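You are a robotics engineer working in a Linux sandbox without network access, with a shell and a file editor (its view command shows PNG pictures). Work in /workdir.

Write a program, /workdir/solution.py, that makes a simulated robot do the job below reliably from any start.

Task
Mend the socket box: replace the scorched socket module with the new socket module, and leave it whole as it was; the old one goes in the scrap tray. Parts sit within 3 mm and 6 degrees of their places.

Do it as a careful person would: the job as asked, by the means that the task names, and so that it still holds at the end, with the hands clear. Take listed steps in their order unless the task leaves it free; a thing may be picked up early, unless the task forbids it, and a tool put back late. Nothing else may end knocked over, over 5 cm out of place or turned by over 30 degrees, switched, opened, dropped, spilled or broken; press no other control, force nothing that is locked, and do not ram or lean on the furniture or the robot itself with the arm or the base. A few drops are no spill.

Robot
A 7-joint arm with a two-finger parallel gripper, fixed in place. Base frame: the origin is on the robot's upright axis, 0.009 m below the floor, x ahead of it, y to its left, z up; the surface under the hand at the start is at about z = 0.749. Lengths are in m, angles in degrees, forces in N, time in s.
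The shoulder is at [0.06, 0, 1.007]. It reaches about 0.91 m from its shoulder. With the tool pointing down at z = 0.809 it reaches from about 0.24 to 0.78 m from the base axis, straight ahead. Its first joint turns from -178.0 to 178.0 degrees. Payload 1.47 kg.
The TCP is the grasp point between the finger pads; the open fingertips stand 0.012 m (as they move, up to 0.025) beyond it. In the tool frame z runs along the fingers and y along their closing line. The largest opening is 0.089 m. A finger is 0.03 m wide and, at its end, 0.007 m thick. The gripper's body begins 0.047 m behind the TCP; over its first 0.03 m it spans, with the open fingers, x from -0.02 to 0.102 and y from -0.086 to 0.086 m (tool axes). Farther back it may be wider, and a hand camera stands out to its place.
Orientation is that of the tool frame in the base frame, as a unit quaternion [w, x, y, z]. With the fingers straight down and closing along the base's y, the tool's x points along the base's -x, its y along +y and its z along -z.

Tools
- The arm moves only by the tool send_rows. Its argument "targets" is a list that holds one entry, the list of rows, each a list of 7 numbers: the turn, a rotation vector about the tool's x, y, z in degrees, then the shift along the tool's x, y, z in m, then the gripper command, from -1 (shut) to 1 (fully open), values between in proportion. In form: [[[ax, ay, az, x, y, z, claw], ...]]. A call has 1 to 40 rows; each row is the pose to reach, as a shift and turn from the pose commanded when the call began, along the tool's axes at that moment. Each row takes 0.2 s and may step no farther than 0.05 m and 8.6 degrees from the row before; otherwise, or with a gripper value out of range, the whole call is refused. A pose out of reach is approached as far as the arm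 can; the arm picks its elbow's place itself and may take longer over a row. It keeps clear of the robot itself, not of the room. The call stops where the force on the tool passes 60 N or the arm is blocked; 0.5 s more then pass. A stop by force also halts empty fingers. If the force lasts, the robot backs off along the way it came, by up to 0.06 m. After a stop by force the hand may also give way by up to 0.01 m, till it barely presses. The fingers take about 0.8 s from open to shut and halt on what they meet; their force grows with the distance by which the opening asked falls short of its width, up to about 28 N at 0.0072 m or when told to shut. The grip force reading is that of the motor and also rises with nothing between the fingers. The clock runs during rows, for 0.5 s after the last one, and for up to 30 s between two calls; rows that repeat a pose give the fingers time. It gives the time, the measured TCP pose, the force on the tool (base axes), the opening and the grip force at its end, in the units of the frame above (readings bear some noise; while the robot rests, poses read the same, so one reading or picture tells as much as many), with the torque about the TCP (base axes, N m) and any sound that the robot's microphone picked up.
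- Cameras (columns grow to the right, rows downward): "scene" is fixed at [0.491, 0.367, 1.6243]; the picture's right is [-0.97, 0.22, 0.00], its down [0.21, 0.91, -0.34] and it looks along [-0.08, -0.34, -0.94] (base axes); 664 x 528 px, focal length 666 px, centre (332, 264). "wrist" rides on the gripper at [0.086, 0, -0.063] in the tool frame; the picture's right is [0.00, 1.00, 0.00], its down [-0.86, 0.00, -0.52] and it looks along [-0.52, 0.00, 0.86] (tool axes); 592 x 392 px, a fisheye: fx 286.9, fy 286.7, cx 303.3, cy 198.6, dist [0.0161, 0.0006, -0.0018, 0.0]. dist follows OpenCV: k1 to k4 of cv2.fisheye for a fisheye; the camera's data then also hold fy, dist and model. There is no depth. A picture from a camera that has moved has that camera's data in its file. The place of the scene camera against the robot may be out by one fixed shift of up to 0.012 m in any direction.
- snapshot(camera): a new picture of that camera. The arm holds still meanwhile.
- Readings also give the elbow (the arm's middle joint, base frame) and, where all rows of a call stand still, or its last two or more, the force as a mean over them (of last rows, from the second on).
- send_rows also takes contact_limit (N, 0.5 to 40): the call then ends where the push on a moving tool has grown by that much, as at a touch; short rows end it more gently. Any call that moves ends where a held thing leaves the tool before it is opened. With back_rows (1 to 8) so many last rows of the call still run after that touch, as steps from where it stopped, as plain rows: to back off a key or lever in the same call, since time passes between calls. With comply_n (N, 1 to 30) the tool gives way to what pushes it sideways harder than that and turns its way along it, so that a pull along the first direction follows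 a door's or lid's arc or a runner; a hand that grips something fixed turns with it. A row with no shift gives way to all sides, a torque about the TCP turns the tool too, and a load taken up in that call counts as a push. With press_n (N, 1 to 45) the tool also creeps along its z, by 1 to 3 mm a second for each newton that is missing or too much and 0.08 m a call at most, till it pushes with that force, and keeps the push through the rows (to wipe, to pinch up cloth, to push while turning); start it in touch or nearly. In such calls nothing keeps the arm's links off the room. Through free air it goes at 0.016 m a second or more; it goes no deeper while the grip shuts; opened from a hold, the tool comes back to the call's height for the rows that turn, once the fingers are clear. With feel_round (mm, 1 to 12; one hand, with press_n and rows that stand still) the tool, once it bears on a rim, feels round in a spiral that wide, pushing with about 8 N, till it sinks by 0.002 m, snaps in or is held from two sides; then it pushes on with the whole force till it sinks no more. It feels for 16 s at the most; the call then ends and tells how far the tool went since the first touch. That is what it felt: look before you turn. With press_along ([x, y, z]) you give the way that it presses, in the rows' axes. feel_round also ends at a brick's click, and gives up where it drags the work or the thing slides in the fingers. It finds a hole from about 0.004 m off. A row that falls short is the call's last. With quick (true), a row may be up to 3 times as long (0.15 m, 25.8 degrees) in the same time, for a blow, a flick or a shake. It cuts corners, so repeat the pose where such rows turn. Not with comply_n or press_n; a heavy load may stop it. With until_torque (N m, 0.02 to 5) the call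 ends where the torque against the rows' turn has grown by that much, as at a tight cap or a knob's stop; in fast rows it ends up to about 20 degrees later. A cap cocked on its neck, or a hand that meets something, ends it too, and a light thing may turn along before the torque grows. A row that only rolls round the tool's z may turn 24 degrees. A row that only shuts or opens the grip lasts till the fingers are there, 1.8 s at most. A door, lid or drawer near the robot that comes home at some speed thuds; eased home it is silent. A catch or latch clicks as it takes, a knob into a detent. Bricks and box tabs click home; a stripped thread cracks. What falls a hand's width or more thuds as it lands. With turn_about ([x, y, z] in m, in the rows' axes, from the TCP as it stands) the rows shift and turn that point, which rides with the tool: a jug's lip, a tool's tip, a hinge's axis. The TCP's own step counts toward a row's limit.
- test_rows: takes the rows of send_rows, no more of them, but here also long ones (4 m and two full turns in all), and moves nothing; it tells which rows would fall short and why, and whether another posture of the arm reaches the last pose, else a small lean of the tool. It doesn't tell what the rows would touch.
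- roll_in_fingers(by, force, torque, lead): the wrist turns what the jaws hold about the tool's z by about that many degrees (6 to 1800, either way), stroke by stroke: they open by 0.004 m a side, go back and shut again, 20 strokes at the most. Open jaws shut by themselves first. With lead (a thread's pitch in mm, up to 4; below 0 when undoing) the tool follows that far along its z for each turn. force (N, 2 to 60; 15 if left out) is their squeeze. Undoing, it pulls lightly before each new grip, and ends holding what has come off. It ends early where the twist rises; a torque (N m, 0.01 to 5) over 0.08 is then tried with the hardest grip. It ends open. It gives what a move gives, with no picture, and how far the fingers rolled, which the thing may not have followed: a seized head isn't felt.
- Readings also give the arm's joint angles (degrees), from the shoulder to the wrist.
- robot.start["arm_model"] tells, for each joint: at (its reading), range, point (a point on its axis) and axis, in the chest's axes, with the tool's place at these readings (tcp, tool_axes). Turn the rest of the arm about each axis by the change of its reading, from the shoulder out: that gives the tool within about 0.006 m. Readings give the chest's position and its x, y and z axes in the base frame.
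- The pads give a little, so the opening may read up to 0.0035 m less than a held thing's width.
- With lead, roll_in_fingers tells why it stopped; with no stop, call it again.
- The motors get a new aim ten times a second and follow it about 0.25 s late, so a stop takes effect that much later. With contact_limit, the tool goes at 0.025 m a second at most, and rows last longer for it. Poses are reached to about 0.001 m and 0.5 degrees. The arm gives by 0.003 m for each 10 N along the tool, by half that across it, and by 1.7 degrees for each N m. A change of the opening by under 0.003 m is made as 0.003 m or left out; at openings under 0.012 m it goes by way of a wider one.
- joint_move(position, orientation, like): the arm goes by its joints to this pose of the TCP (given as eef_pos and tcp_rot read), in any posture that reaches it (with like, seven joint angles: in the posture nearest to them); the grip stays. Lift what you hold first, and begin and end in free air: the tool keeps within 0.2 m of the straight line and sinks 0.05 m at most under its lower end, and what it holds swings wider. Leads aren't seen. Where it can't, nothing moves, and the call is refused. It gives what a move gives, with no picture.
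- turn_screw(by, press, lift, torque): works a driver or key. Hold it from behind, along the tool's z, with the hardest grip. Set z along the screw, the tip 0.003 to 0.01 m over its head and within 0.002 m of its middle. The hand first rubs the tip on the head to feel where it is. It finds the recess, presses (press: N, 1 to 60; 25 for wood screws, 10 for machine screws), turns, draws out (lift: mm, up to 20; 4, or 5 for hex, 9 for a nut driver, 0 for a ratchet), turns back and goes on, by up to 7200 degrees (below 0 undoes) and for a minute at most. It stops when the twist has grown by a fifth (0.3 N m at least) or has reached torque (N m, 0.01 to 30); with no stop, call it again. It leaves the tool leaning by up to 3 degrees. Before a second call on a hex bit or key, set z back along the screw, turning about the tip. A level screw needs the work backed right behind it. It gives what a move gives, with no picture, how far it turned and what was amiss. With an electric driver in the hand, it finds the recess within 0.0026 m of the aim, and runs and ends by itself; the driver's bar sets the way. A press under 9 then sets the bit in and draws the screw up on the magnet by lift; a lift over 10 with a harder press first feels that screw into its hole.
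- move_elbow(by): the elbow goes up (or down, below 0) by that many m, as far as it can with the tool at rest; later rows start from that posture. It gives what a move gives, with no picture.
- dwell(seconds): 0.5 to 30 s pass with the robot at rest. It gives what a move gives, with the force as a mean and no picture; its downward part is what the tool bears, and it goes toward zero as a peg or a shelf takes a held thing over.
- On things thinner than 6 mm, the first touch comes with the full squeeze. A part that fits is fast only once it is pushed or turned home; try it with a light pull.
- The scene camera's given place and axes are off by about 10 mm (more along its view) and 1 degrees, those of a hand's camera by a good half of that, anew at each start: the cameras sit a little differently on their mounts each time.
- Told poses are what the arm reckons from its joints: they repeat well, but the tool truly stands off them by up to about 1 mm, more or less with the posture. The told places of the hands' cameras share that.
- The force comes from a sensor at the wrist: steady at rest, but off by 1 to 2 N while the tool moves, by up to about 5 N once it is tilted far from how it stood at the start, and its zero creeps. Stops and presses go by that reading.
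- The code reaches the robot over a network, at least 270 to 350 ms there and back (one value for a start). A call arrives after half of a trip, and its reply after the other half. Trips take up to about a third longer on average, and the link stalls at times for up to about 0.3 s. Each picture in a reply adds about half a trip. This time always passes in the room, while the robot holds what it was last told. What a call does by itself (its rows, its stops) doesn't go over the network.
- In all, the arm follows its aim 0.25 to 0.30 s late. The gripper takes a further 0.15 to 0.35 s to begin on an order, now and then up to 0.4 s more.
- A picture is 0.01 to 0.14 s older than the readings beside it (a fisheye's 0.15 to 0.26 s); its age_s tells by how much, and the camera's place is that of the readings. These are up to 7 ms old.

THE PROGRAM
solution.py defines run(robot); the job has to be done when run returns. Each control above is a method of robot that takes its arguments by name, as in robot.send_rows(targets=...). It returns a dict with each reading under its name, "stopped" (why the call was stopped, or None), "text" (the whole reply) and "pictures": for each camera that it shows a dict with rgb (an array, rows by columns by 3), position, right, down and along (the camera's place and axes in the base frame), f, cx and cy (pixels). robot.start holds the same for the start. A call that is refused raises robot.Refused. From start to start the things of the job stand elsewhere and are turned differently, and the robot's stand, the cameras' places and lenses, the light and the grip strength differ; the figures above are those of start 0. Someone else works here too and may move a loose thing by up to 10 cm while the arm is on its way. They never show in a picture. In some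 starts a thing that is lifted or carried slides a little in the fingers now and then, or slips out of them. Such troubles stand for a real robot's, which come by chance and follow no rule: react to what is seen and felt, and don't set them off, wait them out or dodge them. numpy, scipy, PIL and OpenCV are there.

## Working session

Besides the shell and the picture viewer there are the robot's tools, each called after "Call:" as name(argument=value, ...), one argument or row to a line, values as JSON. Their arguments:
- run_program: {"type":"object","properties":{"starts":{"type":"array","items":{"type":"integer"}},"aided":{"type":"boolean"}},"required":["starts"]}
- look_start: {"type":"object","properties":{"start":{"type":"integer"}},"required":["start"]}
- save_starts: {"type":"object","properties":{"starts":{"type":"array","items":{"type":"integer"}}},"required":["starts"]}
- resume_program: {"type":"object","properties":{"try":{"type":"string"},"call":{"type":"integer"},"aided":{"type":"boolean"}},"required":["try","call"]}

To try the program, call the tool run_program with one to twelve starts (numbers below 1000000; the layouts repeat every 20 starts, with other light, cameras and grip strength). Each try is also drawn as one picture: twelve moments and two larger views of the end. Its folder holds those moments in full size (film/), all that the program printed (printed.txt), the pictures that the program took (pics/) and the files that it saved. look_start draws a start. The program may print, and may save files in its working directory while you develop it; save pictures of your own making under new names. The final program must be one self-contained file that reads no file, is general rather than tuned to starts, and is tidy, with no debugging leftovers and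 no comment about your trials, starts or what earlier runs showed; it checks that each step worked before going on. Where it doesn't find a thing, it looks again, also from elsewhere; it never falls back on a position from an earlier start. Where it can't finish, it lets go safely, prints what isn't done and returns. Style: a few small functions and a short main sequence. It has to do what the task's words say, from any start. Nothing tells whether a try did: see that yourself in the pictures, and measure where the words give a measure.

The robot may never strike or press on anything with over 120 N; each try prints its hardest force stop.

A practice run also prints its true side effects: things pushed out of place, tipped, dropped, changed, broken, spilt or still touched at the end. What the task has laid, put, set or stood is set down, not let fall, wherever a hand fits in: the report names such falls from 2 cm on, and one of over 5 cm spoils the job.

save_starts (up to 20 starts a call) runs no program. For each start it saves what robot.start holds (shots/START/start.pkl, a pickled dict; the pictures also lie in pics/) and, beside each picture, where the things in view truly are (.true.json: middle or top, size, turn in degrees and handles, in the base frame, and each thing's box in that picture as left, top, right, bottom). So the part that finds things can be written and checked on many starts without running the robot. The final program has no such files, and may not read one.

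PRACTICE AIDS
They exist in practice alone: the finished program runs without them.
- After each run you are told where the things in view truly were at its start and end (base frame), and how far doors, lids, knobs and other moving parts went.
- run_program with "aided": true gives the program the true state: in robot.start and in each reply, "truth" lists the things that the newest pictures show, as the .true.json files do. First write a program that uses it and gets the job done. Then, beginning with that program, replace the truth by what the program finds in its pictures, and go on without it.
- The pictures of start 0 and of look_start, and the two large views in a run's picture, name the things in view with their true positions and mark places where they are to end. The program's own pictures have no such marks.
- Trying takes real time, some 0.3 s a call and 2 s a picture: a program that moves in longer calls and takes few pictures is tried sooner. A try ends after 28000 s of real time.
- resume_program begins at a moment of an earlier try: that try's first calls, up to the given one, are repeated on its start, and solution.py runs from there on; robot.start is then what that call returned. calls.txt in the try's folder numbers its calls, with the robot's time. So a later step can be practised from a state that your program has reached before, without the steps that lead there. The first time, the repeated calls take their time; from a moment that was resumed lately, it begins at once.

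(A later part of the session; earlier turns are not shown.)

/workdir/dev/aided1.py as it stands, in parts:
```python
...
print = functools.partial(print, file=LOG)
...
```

```bash
cd /workdir && cut -c1-420 runs/014_start0/printed.txt; cat runs/014_start0/calls.txt | cut -c1-200 | tail -30
```

```text
   TRUE new [0.571, 0.087, 0.836] -84.0 0 [0.821, 0.851]
   TRUE socket [0.57, 0.087, 0.786] -84.0 0 [0.749, 0.823]
press 8 t 173.0 [0.5712, 0.0835, 0.8631] F [-1.9, -0.4, 6.8] M [0.05, 0.15, -0.01] w 0.048 
press 12 t 175.1 [0.5709, 0.0838, 0.8623] F [-1.0, 0.3, 10.7] M [0.11, 0.13, 0.01] w 0.048 
ease t 176.8 [0.5706, 0.0836, 0.8639] F [1.2, 0.4, 1.3] M [0.07, 0.06, 0.01] w 0.048 
   TRUE new [0.573, 0.087, 0.836] -85.0 10 [0.817, 0.856]
   TRUE socket [0.57, 0.087, 0.786] -84.0 0 [0.749, 0.823]
touch 11.2 t 188.7 [0.5712, 0.0876, 0.8756] F [-0.4, -0.5, 1.0] M [0.07, 0.02, -0.01] w 0.0 stopped in row 4: th
press 15 9.1 t 190.7 [0.572, 0.0878, 0.8735] F [-5.9, -0.8, 14.8] M [0.07, 0.31, -0.04] w 0.0 
press 20 5.2 t 192.8 [0.5728, 0.0876, 0.8696] F [-6.8, -1.4, 19.6] M [0.03, 0.4, 0.0] w 0.0 
press 25 5.1 t 194.9 [0.5728, 0.0877, 0.8695] F [-9.7, -1.9, 25.1] M [0.01, 0.45, -0.03] w 0.0 
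press 30 4.3 t 197.0 [0.573, 0.0881, 0.8687] F [-12.6, -2.4, 30.9] M [-0.05, 0.54, -0.01] w 0.0 
press 35 4.2 t 199.1 [0.573, 0.0881, 0.8686] F [-14.2, -2.9, 34.4] M [-0.03, 0.63, -0.02] w 0.0 
  !! 201.1 {'heard': 'snap'} 0.0
press 40 -0.2 t 201.1 [0.5761, 0.0886, 0.8642] F [-10.6, -1.6, 40.4] M [0.02, 0.62, -0.02] w 0.0 
up t 202.4 [0.5661, 0.0859, 0.8706] F [0.2, -0.9, -0.2] M [0.13, 0.03, -0.01] w 0.0 
MOVED a new socket module [0.573, 0.087, 0.836] -85.0 [0.571, 0.087, 0.825] -84.0 0
   TRUE new [0.571, 0.087, 0.825] -84.0 0 [0.81, 0.84]
   TRUE socket [0.571, 0.087, 0.786] -84.0 0 [0.749, 0.823]
touch -0.2 t 206.1 [0.5712, 0.0873, 0.8642] F [-0.3, -0.4, 0.8] M [0.04, 0.02, -0.01] w 0.0 stopped in row 5: th
limit -0.2 t 208.7 [0.5715, 0.0874, 0.8642] F [-1.1, -0.8, 3.4] M [0.07, 0.11, -0.01] w 0.0 stopped in row 9: th
   TRUE new [0.571, 0.087, 0.825] -84.0 0 [0.81, 0.84]
   TRUE socket [0.571, 0.087, 0.786] -84.0 0 [0.749, 0.823]
press comply t 211.7 [0.5717, 0.0873, 0.864] F [-2.1, -0.8, 38.1] M [0.04, 0.12, -0.04] w 0.0 
up t 212.9 [0.5626, 0.0853, 0.8686] F [0.1, -0.3, 0.4] M [0.04, 0.01, -0.03] w 0.0 
   TRUE new [0.571, 0.087, 0.825] -84.0 0 [0.81, 0.84]
   TRUE socket [0.571, 0.087, 0.786] -84.0 0 [0.749, 0.823]
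{'stopped': None, 'text': 'would fall short: row 1 (row 1: the arm is stretched; short by 0.301 m and 0.0 degrees; no clear posture reaches the last pose from here)', 'would fall short': 'row 1 (row 1: the arm is stretched; short by 0.301 m and 0.0 degrees; no clear posture reaches the last pose from here)', 'truth': [{'name': 'switch module', 'centre': [0.568, 0.114, 0.825], 'size': [0.025, 0.048, 0.03], 'yaw': -84.
{'stopped': None, 'text': 'every row is in reach', 'every row is in reach': '', 'truth': [{'name': 'switch module', 'centre': [0.568, 0.114, 0.825], 'size': [0.025, 0.048, 0.03], 'yaw': -84.0, 'tilt': 0, 'foot_top_z': [0.81, 0.84]}, {'name': 'new socket module', 'centre': [0.571, 0.087, 0.825], 'size': [0.025, 0.048, 0.03], 'yaw': -84.0, 'tilt': 0, 'foot_top_z': [0.81, 0.84]}, {'name': 'lamp module', 'centre': [0.573
90 167.9 s snapshot
91 170.5 s send_rows
92 170.8 s snapshot
93 173.0 s send_rows
94 175.1 s send_rows
95 176.8 s send_rows
96 178.4 s send_rows
97 179.8 s send_rows
98 180.1 s snapshot
99 183.9 s send_rows
100 186.0 s send_rows
101 187.1 s send_rows
102 188.7 s send_rows
103 190.7 s send_rows
104 192.8 s send_rows
105 194.9 s send_rows
106 197.0 s send_rows
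107 199.1 s send_rows
108 201.1 s send_rows
109 202.4 s send_rows
110 202.7 s snapshot
111 204.0 s send_rows
112 206.1 s send_rows
113 208.7 s send_rows
114 209.0 s snapshot
115 211.7 s send_rows
116 212.9 s send_rows
117 213.2 s snapshot
118 213.7 s test_rows
119 214.0 s test_rows
```

```bash
cd /workdir && cat dev/mont.py && python3 dev/mont.py runs/013_start4/shots.pkl v/a.png 4 0.8 0,1,2,3,4,5,7,8,9,10,11,12,13,14,15,16,17,18,19,20
```

```text
import sys, pickle, numpy as np, cv2
# usage: mont.py shots.pkl out.png cols scale [idx,...] [x0,y0,x1,y1]
S = pickle.load(open(sys.argv[1], 'rb')); cols = int(sys.argv[3]); sc = float(sys.argv[4])
idx = [int(i) for i in sys.argv[5].split(',')] if len(sys.argv) > 5 and sys.argv[5] != 'all' else range(len(S))
crop = [int(i) for i in sys.argv[6].split(',')] if len(sys.argv) > 6 else None
ims = []
for i in idx:
    im = np.ascontiguousarray(S[i]['rgb'][..., ::-1])
    if im.shape[:2] != (392, 592): im = cv2.resize(im, (592, 392))
    if crop: im = im[crop[1]:crop[3], crop[0]:crop[2]]
    im = cv2.resize(im, None, fx=sc, fy=sc, interpolation=cv2.INTER_CUBIC if sc > 1 else cv2.INTER_AREA)
    cv2.putText(im, f"{i} {S[i].get('tag','')}", (5, 18), 0, 0.6, (0, 255, 255), 1)
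    ims.append(im)
while len(ims) % cols: ims.append(ims[0] * 0)
cv2.imwrite(sys.argv[2], np.vstack([np.hstack(ims[i:i + cols]) for i in range(0, len(ims), cols)]))
```

View /workdir/v/a.png

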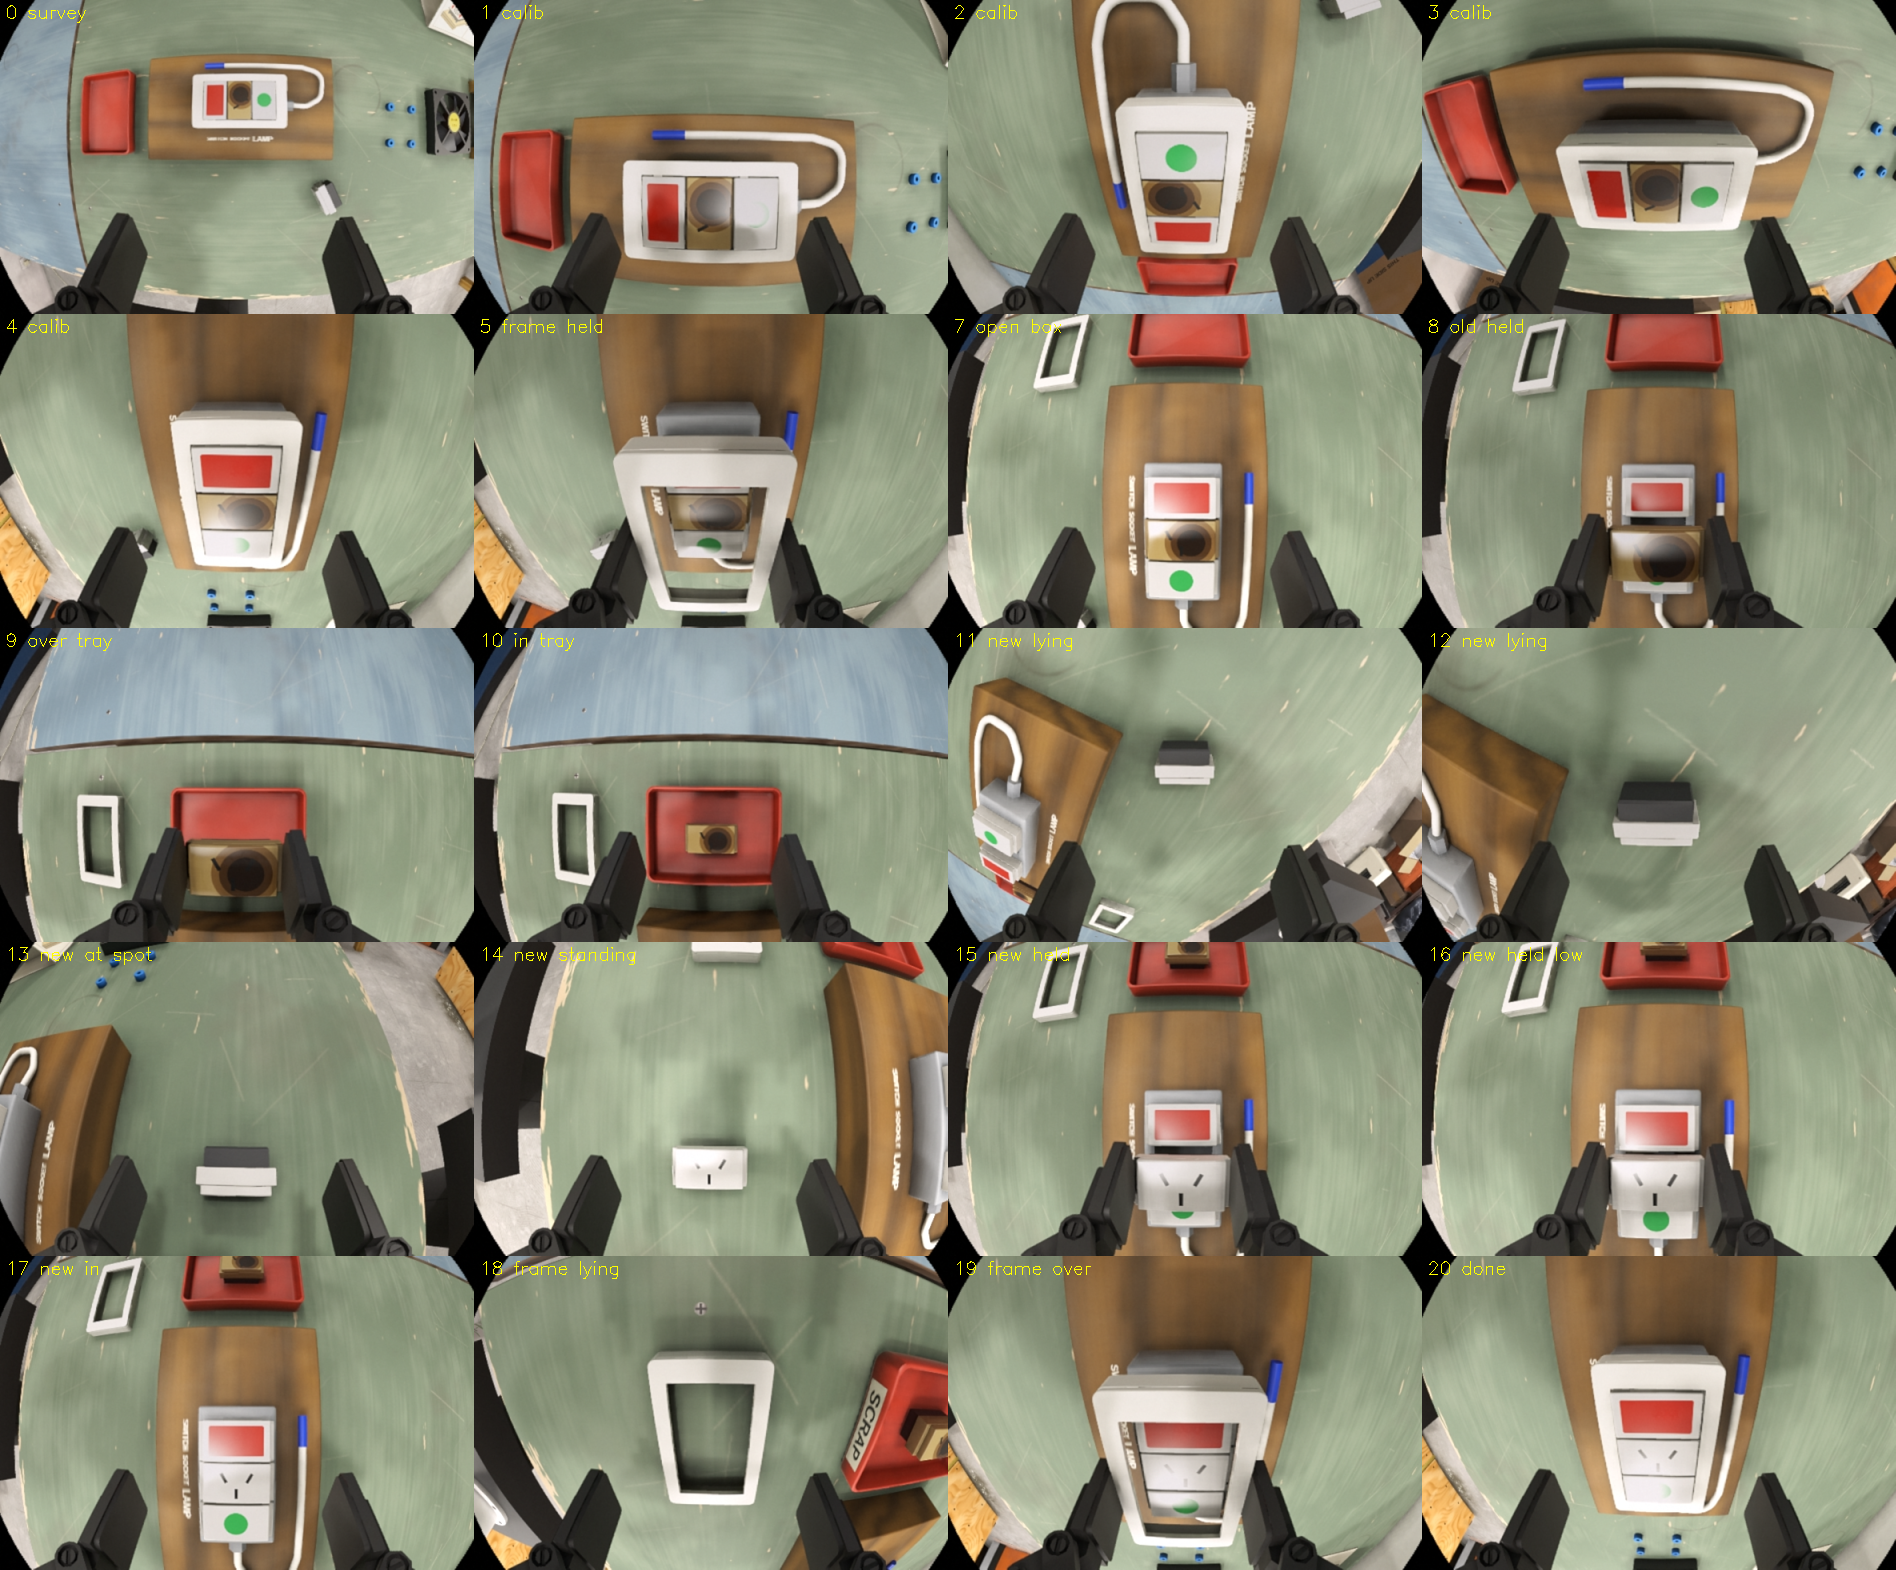

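View /workdir/v/scall.jpg

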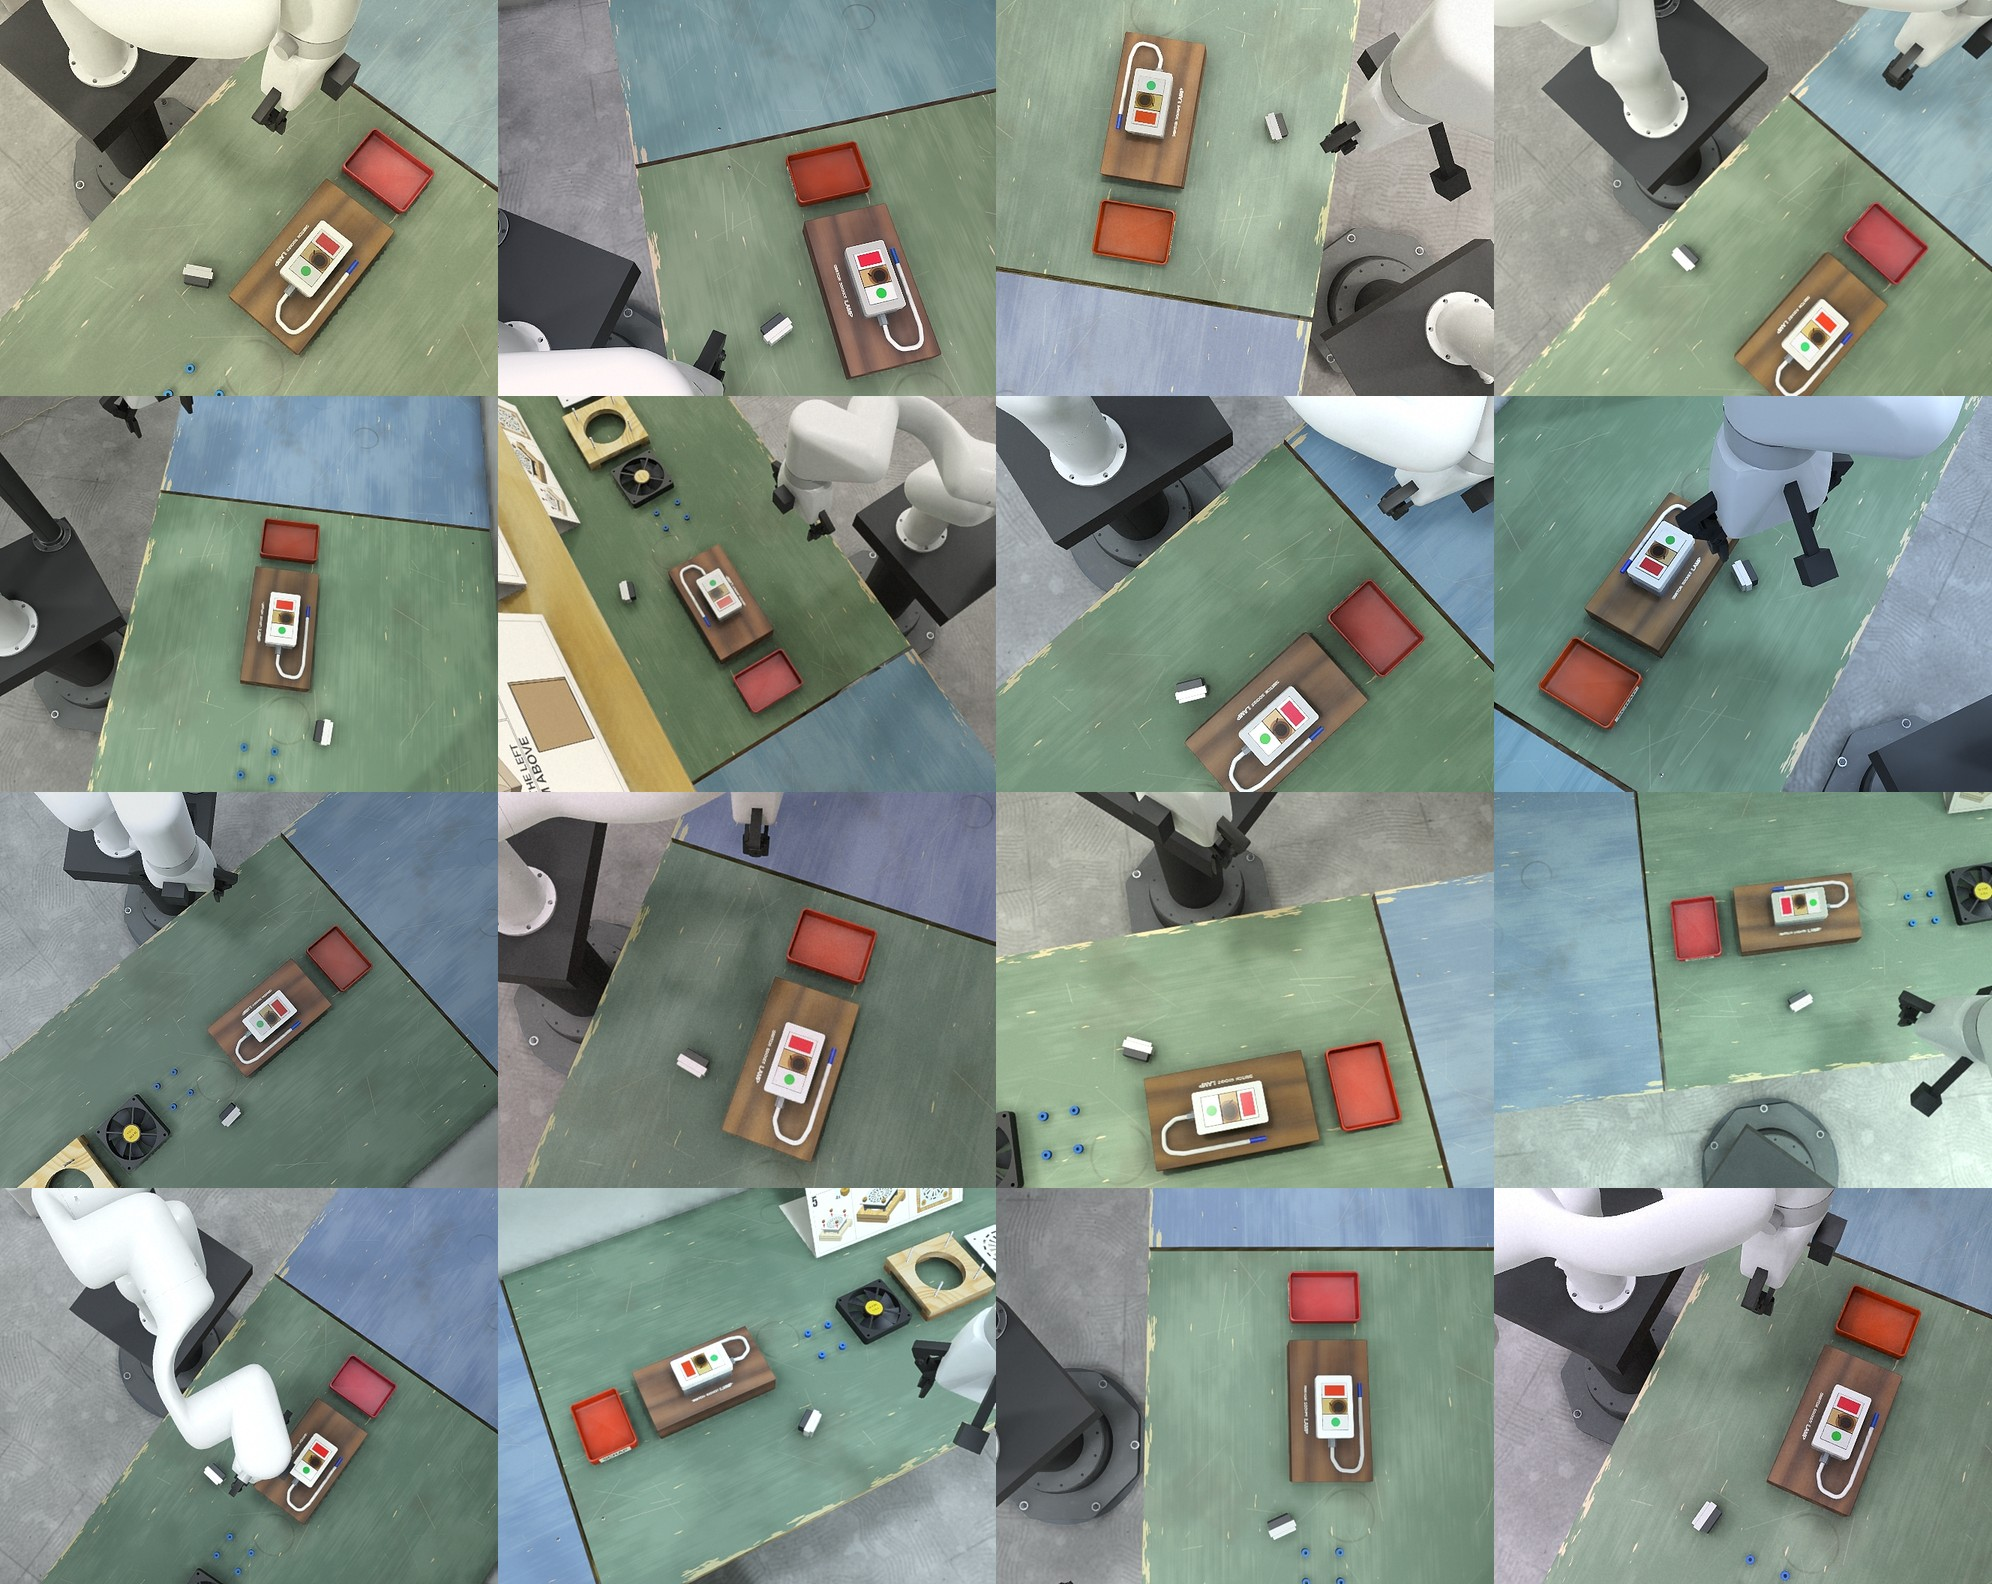

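```bash
cd /workdir && grep -v settle runs/013_start4/log.txt | cut -c1-150 | tail -42; grep -h "rock" runs/013_start{1,2,3}/log.txt | cut -c1-120; python3 - <<'E'
import json,glob,numpy as np,cv2
print(cv2.__version__)
for s in range(20):
    T={}
    for f in glob.glob(f'shots/{s}/**/*.true.json',recursive=True):
        j=json.load(open(f)); j=j if isinstance(j,list) else j.get('things',j)
        for t in j: T[t['name']]=t
    b=T['socket block']; c=b['centre']; n=T.get('new socket module')
    print(s,c,b['yaw'],'r %.2f b %.0f'%(np.hypot(*c[:2]),np.degrees(np.arctan2(c[1],c[0]-.06))), n and (n['centre'],n['yaw'],n['tilt']))
E
```

```text
MOVED new at spot new socket module [0.467, -0.185, 0.751] -59.0 [0.422, -0.076, 0.751] -89.0 90
   TRUE new [0.422, -0.076, 0.751] -89.0 90 [0.738, 0.764]
grip tip t 107.0 [0.421, -0.0592, 0.768] F [0.2, -0.2, 0.3] M [0.03, 0.01, -0.01] w 0.048 
new stood t 114.1 [0.4225, -0.0926, 0.771] F [-0.4, -0.3, 0.4] M [0.03, -0.01, -0.03] w 0.048 stopped in row 8: th
   TRUE new [0.421, -0.075, 0.753] -89.0 0 [0.738, 0.769]
grip new t 138.0 [0.4212, -0.0795, 0.7814] F [-0.1, -0.4, 0.0] M [0.06, -0.02, -0.02] w 0.048 
MOVED new held new socket module [0.421, -0.075, 0.753] -89.0 [0.592, -0.052, 0.848] -89.0 1
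   TRUE new [0.592, -0.052, 0.848] -89.0 1 [0.833, 0.864]
   TRUE lamp [0.592, -0.077, 0.814] -89.0 0 [0.799, 0.83]
   TRUE switch [0.591, -0.024, 0.814] -89.0 0 [0.799, 0.829]
MOVED new held low new socket module [0.592, -0.052, 0.848] -89.0 [0.592, -0.05, 0.834] -89.0 0
   TRUE new [0.592, -0.05, 0.834] -89.0 0 [0.818, 0.849]
touch 10.7 t 152.6 [0.5923, -0.0541, 0.8524] F [-0.3, 0.1, 1.6] M [0.01, -0.02, -0.02] w 0.048 stopped in row 8: th
press 8 9.6 t 154.7 [0.5922, -0.0544, 0.8513] F [-0.7, 0.5, 7.0] M [0.07, -0.02, -0.03] w 0.048 
press 12 6.0 t 156.8 [0.5924, -0.0545, 0.8477] F [-4.8, 0.7, 11.5] M [0.11, 0.15, 0.03] w 0.048 
press 16 5.1 t 158.9 [0.5924, -0.0544, 0.8468] F [-5.6, 0.2, 15.2] M [0.12, 0.18, 0.07] w 0.048 
press 20 4.3 t 161.0 [0.5924, -0.0544, 0.846] F [-7.5, 0.5, 20.0] M [0.17, 0.26, 0.08] w 0.048 
  !! 163.1 {'heard': 'snap'} 0.048
press 25 0.2 t 163.1 [0.5924, -0.0544, 0.8419] F [-9.5, 1.0, 27.4] M [0.23, 0.72, -0.01] w 0.048 
press 30 0.2 t 165.2 [0.5925, -0.0544, 0.8419] F [-10.0, 1.8, 30.4] M [0.35, 0.42, 0.43] w 0.048 
ease 0.3 t 166.9 [0.5923, -0.0542, 0.842] F [3.6, -0.3, -1.0] M [0.08, -0.1, 0.04] w 0.048 
MOVED new in new socket module [0.592, -0.05, 0.834] -89.0 [0.592, -0.05, 0.814] -89.0 0
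   TRUE new [0.592, -0.05, 0.814] -89.0 0 [0.799, 0.829]
   TRUE lamp [0.592, -0.077, 0.814] -89.0 0 [0.799, 0.829]
   TRUE cover [0.43, 0.146, 0.746] -89.0 0 [0.738, 0.753]
grip frame t 182.4 [0.4297, 0.1459, 0.7613] F [-0.2, -0.4, 0.1] M [0.06, -0.04, 0.0] w 0.0601 
MOVED frame over cover frame [0.43, 0.146, 0.746] -89.0 [0.59, -0.05, 0.836] -89.0 0
   TRUE cover [0.59, -0.05, 0.836] -89.0 0 [0.828, 0.843]
touch 6.3 t 195.8 [0.592, -0.0502, 0.8413] F [-0.1, -0.2, 0.8] M [0.03, -0.05, -0.01] w 0.0601 stopped in row 10: t
  !! 213.3 {'the tool went since the first touch': [-0.0032, -0.0006, 0.0]} 0.0601
feel 6.0 t 213.3 [0.5891, -0.0509, 0.841] F [4.7, 0.2, 7.6] M [0.21, -0.18, -0.06] w 0.0601 
press 8 6.0 t 215.4 [0.589, -0.0507, 0.841] F [5.0, 0.2, 7.6] M [0.2, -0.14, 0.05] w 0.0601 
  !! 217.5 {'heard': 'snap'} 0.0601
press 14 5.0 t 217.5 [0.5898, -0.0508, 0.84] F [3.4, 1.1, 12.4] M [0.23, -0.06, -0.02] w 0.0601 
press 20 5.0 t 219.6 [0.5898, -0.0508, 0.84] F [-0.4, 1.5, 19.6] M [0.25, 0.07, -0.05] w 0.0601 
ease 5.0 t 221.3 [0.5884, -0.0507, 0.84] F [7.2, 0.6, 1.4] M [0.24, -0.28, -0.07] w 0.0601 
MOVED done new socket module [0.592, -0.05, 0.814] -89.0 [0.588, -0.051, 0.814] -89.0 0
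MOVED done socket block [0.592, -0.05, 0.775] -89.0 [0.588, -0.051, 0.775] -89.0 0
MOVED done cover frame [0.59, -0.05, 0.836] -89.0 [0.588, -0.051, 0.82] -89.0 0
   TRUE cover [0.588, -0.051, 0.82] -89.0 0 [0.812, 0.827]
   TRUE new [0.588, -0.051, 0.814] -89.0 0 [0.799, 0.829]
   TRUE lamp [0.588, -0.077, 0.814] -89.0 1 [0.799, 0.83]
rock 31.1 t 30.5 [0.4888, 0.4901, 0.8715] F [0.1, -0.1, -0.2] M [0.01, 0.02, -0.01] w 0.06 
rock 1.7 t 58.3 [0.4906, 0.4864, 0.8493] F [0.2, -0.8, -3.9] M [-0.12, -0.07, 0.06] w 0.048 
rock 2.2 t 61.2 [0.4906, 0.4864, 0.8498] F [0.7, -0.9, -9.1] M [0.03, -0.05, -0.02] w 0.048 
rock 7.2 t 64.1 [0.4904, 0.4864, 0.8548] F [-0.3, 1.1, 0.7] M [0.05, -0.05, 0.02] w 0.048 
rock 36.4 t 67.0 [0.4909, 0.4861, 0.884] F [-0.2, -0.2, 0.1] M [0.0, -0.06, -0.01] w 0.048 
rock 29.4 t 31.1 [0.5213, -0.0997, 0.8632] F [-0.2, 0.1, -0.2] M [-0.01, -0.04, -0.01] w 0.0601 
rock 2.9 t 54.5 [0.5201, -0.0959, 0.8438] F [-1.2, 1.3, -6.8] M [-0.03, 0.01, 0.02] w 0.0481 
rock 7.8 t 57.3 [0.5211, -0.0955, 0.8487] F [-4.1, 1.5, 0.4] M [-0.04, 0.13, -0.02] w 0.0481 
rock 35.1 t 60.2 [0.5207, -0.0954, 0.876] F [-0.1, 0.5, 0.2] M [-0.05, -0.02, 0.0] w 0.0481 
rock 29.3 t 26.3 [0.5297, -0.0161, 0.864] F [-0.1, -0.1, -0.5] M [0.02, 0.0, 0.0] w 0.06 
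rock 2.2 t 49.0 [0.5284, -0.0193, 0.8443] F [0.0, 1.3, -8.9] M [0.05, 0.02, 0.04] w 0.0481 
rock 2.6 t 51.8 [0.5284, -0.02, 0.8447] F [-0.4, 0.0, -9.5] M [-0.06, -0.01, 0.02] w 0.0481 
rock 12.0 t 54.7 [0.529, -0.0202, 0.8541] F [-2.5, 0.2, 3.4] M [0.01, 0.05, 0.03] w 0.0481 
rock 45.1 t 57.5 [0.5287, -0.0201, 0.8872] F [0.2, -0.1, -0.1] M [-0.03, 0.02, 0.03] w 0.0481 
4.12.0
0 [0.571, 0.087, 0.786] -84.0 r 0.58 b 10 ([0.455, -0.028, 0.762], 104.0, 90)
1 [0.489, 0.49, 0.78] -47.0 r 0.69 b 49 ([0.443, 0.276, 0.755], 12.0, 90)
2 [0.521, -0.1, 0.774] -90.0 r 0.53 b -12 ([0.637, -0.259, 0.75], 69.0, 90)
3 [0.53, -0.017, 0.775] -95.0 r 0.53 b -2 ([0.4, -0.148, 0.751], -86.0, 90)
4 [0.594, -0.051, 0.775] -89.0 r 0.60 b -5 ([0.467, -0.185, 0.751], -59.0, 90)Traceback (most recent call last):
  File "<stdin>", line 8, in <module>
KeyError: 'socket block'
```

```bash
cd /workdir && python3 - <<'E'
import json,glob,numpy as np,cv2
for s in range(5,20):
    T={}
    for f in glob.glob(f'shots/{s}/**/*.true.json',recursive=True):
        j=json.load(open(f)); j=j if isinstance(j,list) else j.get('things',j)
        for t in j: T[t['name']]=t
    b=T.get('cover frame') or T.get('lamp module') or T.get('scrap tray')
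    if not b: print(s,list(T)); continue
    c=b['centre']; n=T.get('new socket module')
    print(s,b['name'],c,b['yaw'],'r %.2f b %.0f'%(np.hypot(*c[:2]),np.degrees(np.arctan2(c[1],c[0]-.06))), n and (n['centre'],n['yaw'],n['tilt']))
E
for s in 0 1 2 3 9 11 12; do echo == $s; grep -E "MOVED|!!" runs/013_start$s/log.txt | grep -v "heard': 'pop" | cut -c1-140 | head -8; done
```

```text
5 cover frame [0.531, 0.312, 0.813] -55.0 r 0.62 b 34 ([0.42, 0.2, 0.744], 149.0, 90)
6 cover frame [0.66, 0.264, 0.825] -40.0 r 0.71 b 24 ([0.528, 0.095, 0.756], -103.0, 90)
7 cover frame [0.564, -0.111, 0.824] -89.0 r 0.57 b -12 ([0.31, -0.17, 0.755], 88.0, 90)
8 cover frame [0.381, 0.494, 0.831] -40.0 r 0.62 b 57 ([0.601, 0.446, 0.762], -136.0, 90)
9 cover frame [0.585, -0.123, 0.824] -94.0 r 0.60 b -13 ([0.747, -0.275, 0.755], 160.0, 90)
10 cover frame [0.593, 0.016, 0.818] -81.0 r 0.59 b 2 ([0.483, -0.07, 0.749], 161.0, 90)
11 cover frame [0.558, 0.402, 0.827] -54.0 r 0.69 b 39 ([0.503, 0.282, 0.758], -90.0, 90)
12 cover frame [0.478, 0.403, 0.817] -45.0 r 0.63 b 44 ([0.702, 0.335, 0.748], -129.0, 90)
13 cover frame [0.542, -0.238, 0.816] -104.0 r 0.59 b -26 ([0.39, -0.245, 0.747], 66.0, 90)
14 cover frame [0.507, 0.5, 0.829] -45.0 r 0.71 b 48 ([0.514, 0.32, 0.76], 19.0, 90)
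15 cover frame [0.58, 0.382, 0.815] -48.0 r 0.69 b 36 ([0.435, 0.273, 0.746], 65.0, 90)
16 cover frame [0.541, -0.092, 0.818] -91.0 r 0.55 b -11 ([0.382, -0.242, 0.749], 82.0, 90)
17 cover frame [0.462, 0.505, 0.828] -37.0 r 0.68 b 51 ([0.476, 0.282, 0.759], 89.0, 90)
18 cover frame [0.446, 0.525, 0.817] -42.0 r 0.69 b 54 ([0.537, 0.326, 0.748], 162.0, 90)
19 cover frame [0.552, -0.07, 0.827] -88.0 r 0.56 b -8 ([0.426, -0.291, 0.758], -9.0, 90)
== 0
MOVED frame held cover frame [0.571, 0.087, 0.831] -84.0 [0.571, 0.086, 0.865] -84.0 0
  !! 34.0 {'stopped in row 4': 'the held thing left the tool; the commanded pose is now the measured one'} 0.0085
MOVED frame parked cover frame [0.571, 0.086, 0.865] -84.0 [0.388, 0.273, 0.757] -84.0 0
MOVED old held scorched socket module [0.57, 0.087, 0.825] -84.0 [0.571, 0.088, 0.87] -84.0 0
MOVED over tray scorched socket module [0.571, 0.088, 0.87] -84.0 [0.548, 0.299, 0.868] -84.0 1
MOVED in tray scorched socket module [0.548, 0.299, 0.868] -84.0 [0.549, 0.299, 0.768] -84.0 0
MOVED new at spot new socket module [0.455, -0.028, 0.762] 104.0 [0.404, 0.049, 0.762] 96.0 90
MOVED new held new socket module [0.405, 0.049, 0.764] 96.0 [0.57, 0.087, 0.859] -84.0 0
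== 1
MOVED frame held cover frame [0.489, 0.49, 0.824] -47.0 [0.488, 0.49, 0.859] -47.0 1
MOVED frame parked cover frame [0.488, 0.49, 0.859] -47.0 [0.234, 0.526, 0.75] -47.0 0
MOVED old held scorched socket module [0.488, 0.489, 0.819] -47.0 [0.487, 0.489, 0.862] -47.0 1
MOVED over tray scorched socket module [0.487, 0.489, 0.862] -47.0 [0.342, 0.646, 0.861] -47.0 0
MOVED in tray scorched socket module [0.342, 0.646, 0.861] -47.0 [0.343, 0.646, 0.762] -47.0 0
MOVED new at spot new socket module [0.443, 0.276, 0.755] 12.0 [0.377, 0.359, 0.755] -48.0 90
MOVED new held new socket module [0.376, 0.359, 0.758] -48.0 [0.487, 0.489, 0.854] -47.0 0
MOVED new held low new socket module [0.487, 0.489, 0.854] -47.0 [0.487, 0.487, 0.84] -47.0 0
== 2
MOVED frame held cover frame [0.521, -0.1, 0.819] -90.0 [0.521, -0.1, 0.854] -90.0 0
MOVED frame parked cover frame [0.521, -0.1, 0.854] -90.0 [0.361, 0.102, 0.745] -90.0 0
MOVED old held scorched socket module [0.521, -0.1, 0.813] -90.0 [0.521, -0.1, 0.857] -90.0 1
MOVED over tray scorched socket module [0.521, -0.1, 0.857] -90.0 [0.522, 0.113, 0.856] -90.0 1
MOVED in tray scorched socket module [0.522, 0.113, 0.856] -90.0 [0.521, 0.113, 0.756] -90.0 0
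MOVED new at spot new socket module [0.637, -0.259, 0.75] 69.0 [0.352, -0.119, 0.75] 90.0 90
MOVED new held new socket module [0.352, -0.119, 0.752] 90.0 [0.521, -0.1, 0.847] -90.0 0
MOVED new held low new socket module [0.521, -0.1, 0.847] -90.0 [0.522, -0.103, 0.833] -90.0 0
== 3
MOVED frame held cover frame [0.53, -0.017, 0.82] -95.0 [0.53, -0.017, 0.855] -95.0 1
MOVED frame parked cover frame [0.53, -0.017, 0.855] -95.0 [0.388, 0.196, 0.746] -95.0 0
MOVED old held scorched socket module [0.53, -0.017, 0.814] -95.0 [0.529, -0.016, 0.859] -95.0 0
MOVED over tray scorched socket module [0.529, -0.016, 0.859] -95.0 [0.548, 0.196, 0.856] -95.0 0
MOVED in tray scorched socket module [0.548, 0.196, 0.856] -95.0 [0.548, 0.195, 0.757] -95.0 0
MOVED new at spot new socket module [0.4, -0.148, 0.751] -86.0 [0.359, -0.02, 0.751] -95.0 90
MOVED new held new socket module [0.359, -0.02, 0.753] -95.0 [0.528, -0.016, 0.849] -95.0 0
MOVED new held low new socket module [0.528, -0.016, 0.849] -95.0 [0.529, -0.015, 0.835] -95.0 0
== 9
MOVED frame held cover frame [0.585, -0.123, 0.824] -94.0 [0.585, -0.123, 0.859] -95.0 0
MOVED frame parked cover frame [0.585, -0.123, 0.859] -95.0 [0.441, 0.089, 0.75] -94.0 0
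MOVED old held scorched socket module [0.585, -0.123, 0.819] -94.0 [0.585, -0.123, 0.863] -94.0 0
MOVED over tray scorched socket module [0.585, -0.123, 0.863] -94.0 [0.601, 0.091, 0.861] -94.0 3
MOVED in tray scorched socket module [0.601, 0.091, 0.861] -94.0 [0.601, 0.089, 0.762] -94.0 0
  !! 79.0 {'out of reach, approached as far as the arm can': 'row 15 (row 15: the arm is stretched; short by 0.013 m and 3.0 degrees)'} 0.08
MOVED new lying new socket module [0.747, -0.275, 0.755] 160.0 [0.687, -0.267, 0.756] -135.0 90
MOVED new at spot new socket module [0.687, -0.267, 0.756] -135.0 [0.67, -0.265, 0.755] 156.0 90
== 11
MOVED frame held cover frame [0.558, 0.402, 0.827] -54.0 [0.558, 0.401, 0.863] -54.0 1
  !! 30.2 {'heard': 'thud', 'stopped in row 9': 'the held thing left the tool; the commanded pose is now the measured one'} 0.0401
MOVED frame parked cover frame [0.558, 0.401, 0.863] -54.0 [0.306, 0.469, 0.753] -54.0 0
MOVED old held scorched socket module [0.557, 0.401, 0.822] -54.0 [0.557, 0.401, 0.866] -54.0 1
MOVED over tray scorched socket module [0.557, 0.401, 0.866] -54.0 [0.431, 0.573, 0.865] -54.0 0
MOVED in tray scorched socket module [0.431, 0.573, 0.865] -54.0 [0.433, 0.573, 0.765] -54.0 0
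MOVED new at spot new socket module [0.503, 0.282, 0.758] -90.0 [0.432, 0.285, 0.758] -54.0 90
MOVED new held new socket module [0.432, 0.285, 0.761] -54.0 [0.557, 0.401, 0.854] -54.0 0
== 12
MOVED frame held cover frame [0.478, 0.403, 0.817] -45.0 [0.478, 0.404, 0.852] -44.0 0
MOVED frame parked cover frame [0.478, 0.404, 0.852] -44.0 [0.224, 0.433, 0.742] -45.0 0
MOVED old held scorched socket module [0.478, 0.403, 0.811] -45.0 [0.477, 0.404, 0.854] -45.0 0
MOVED over tray scorched socket module [0.477, 0.404, 0.854] -45.0 [0.328, 0.554, 0.854] -45.0 0
MOVED in tray scorched socket module [0.328, 0.554, 0.854] -45.0 [0.328, 0.554, 0.754] -45.0 0
MOVED new lying new socket module [0.702, 0.335, 0.748] -129.0 [0.665, 0.383, 0.748] -162.0 90
MOVED new at spot new socket module [0.665, 0.383, 0.748] -162.0 [0.662, 0.386, 0.748] -138.0 90
  !! 108.1 {'out of reach, approached as far as the arm can': 'row 25 (row 25: the arm is stretched; short by 0.009 m and 2.0 degrees)'} 0.0
```

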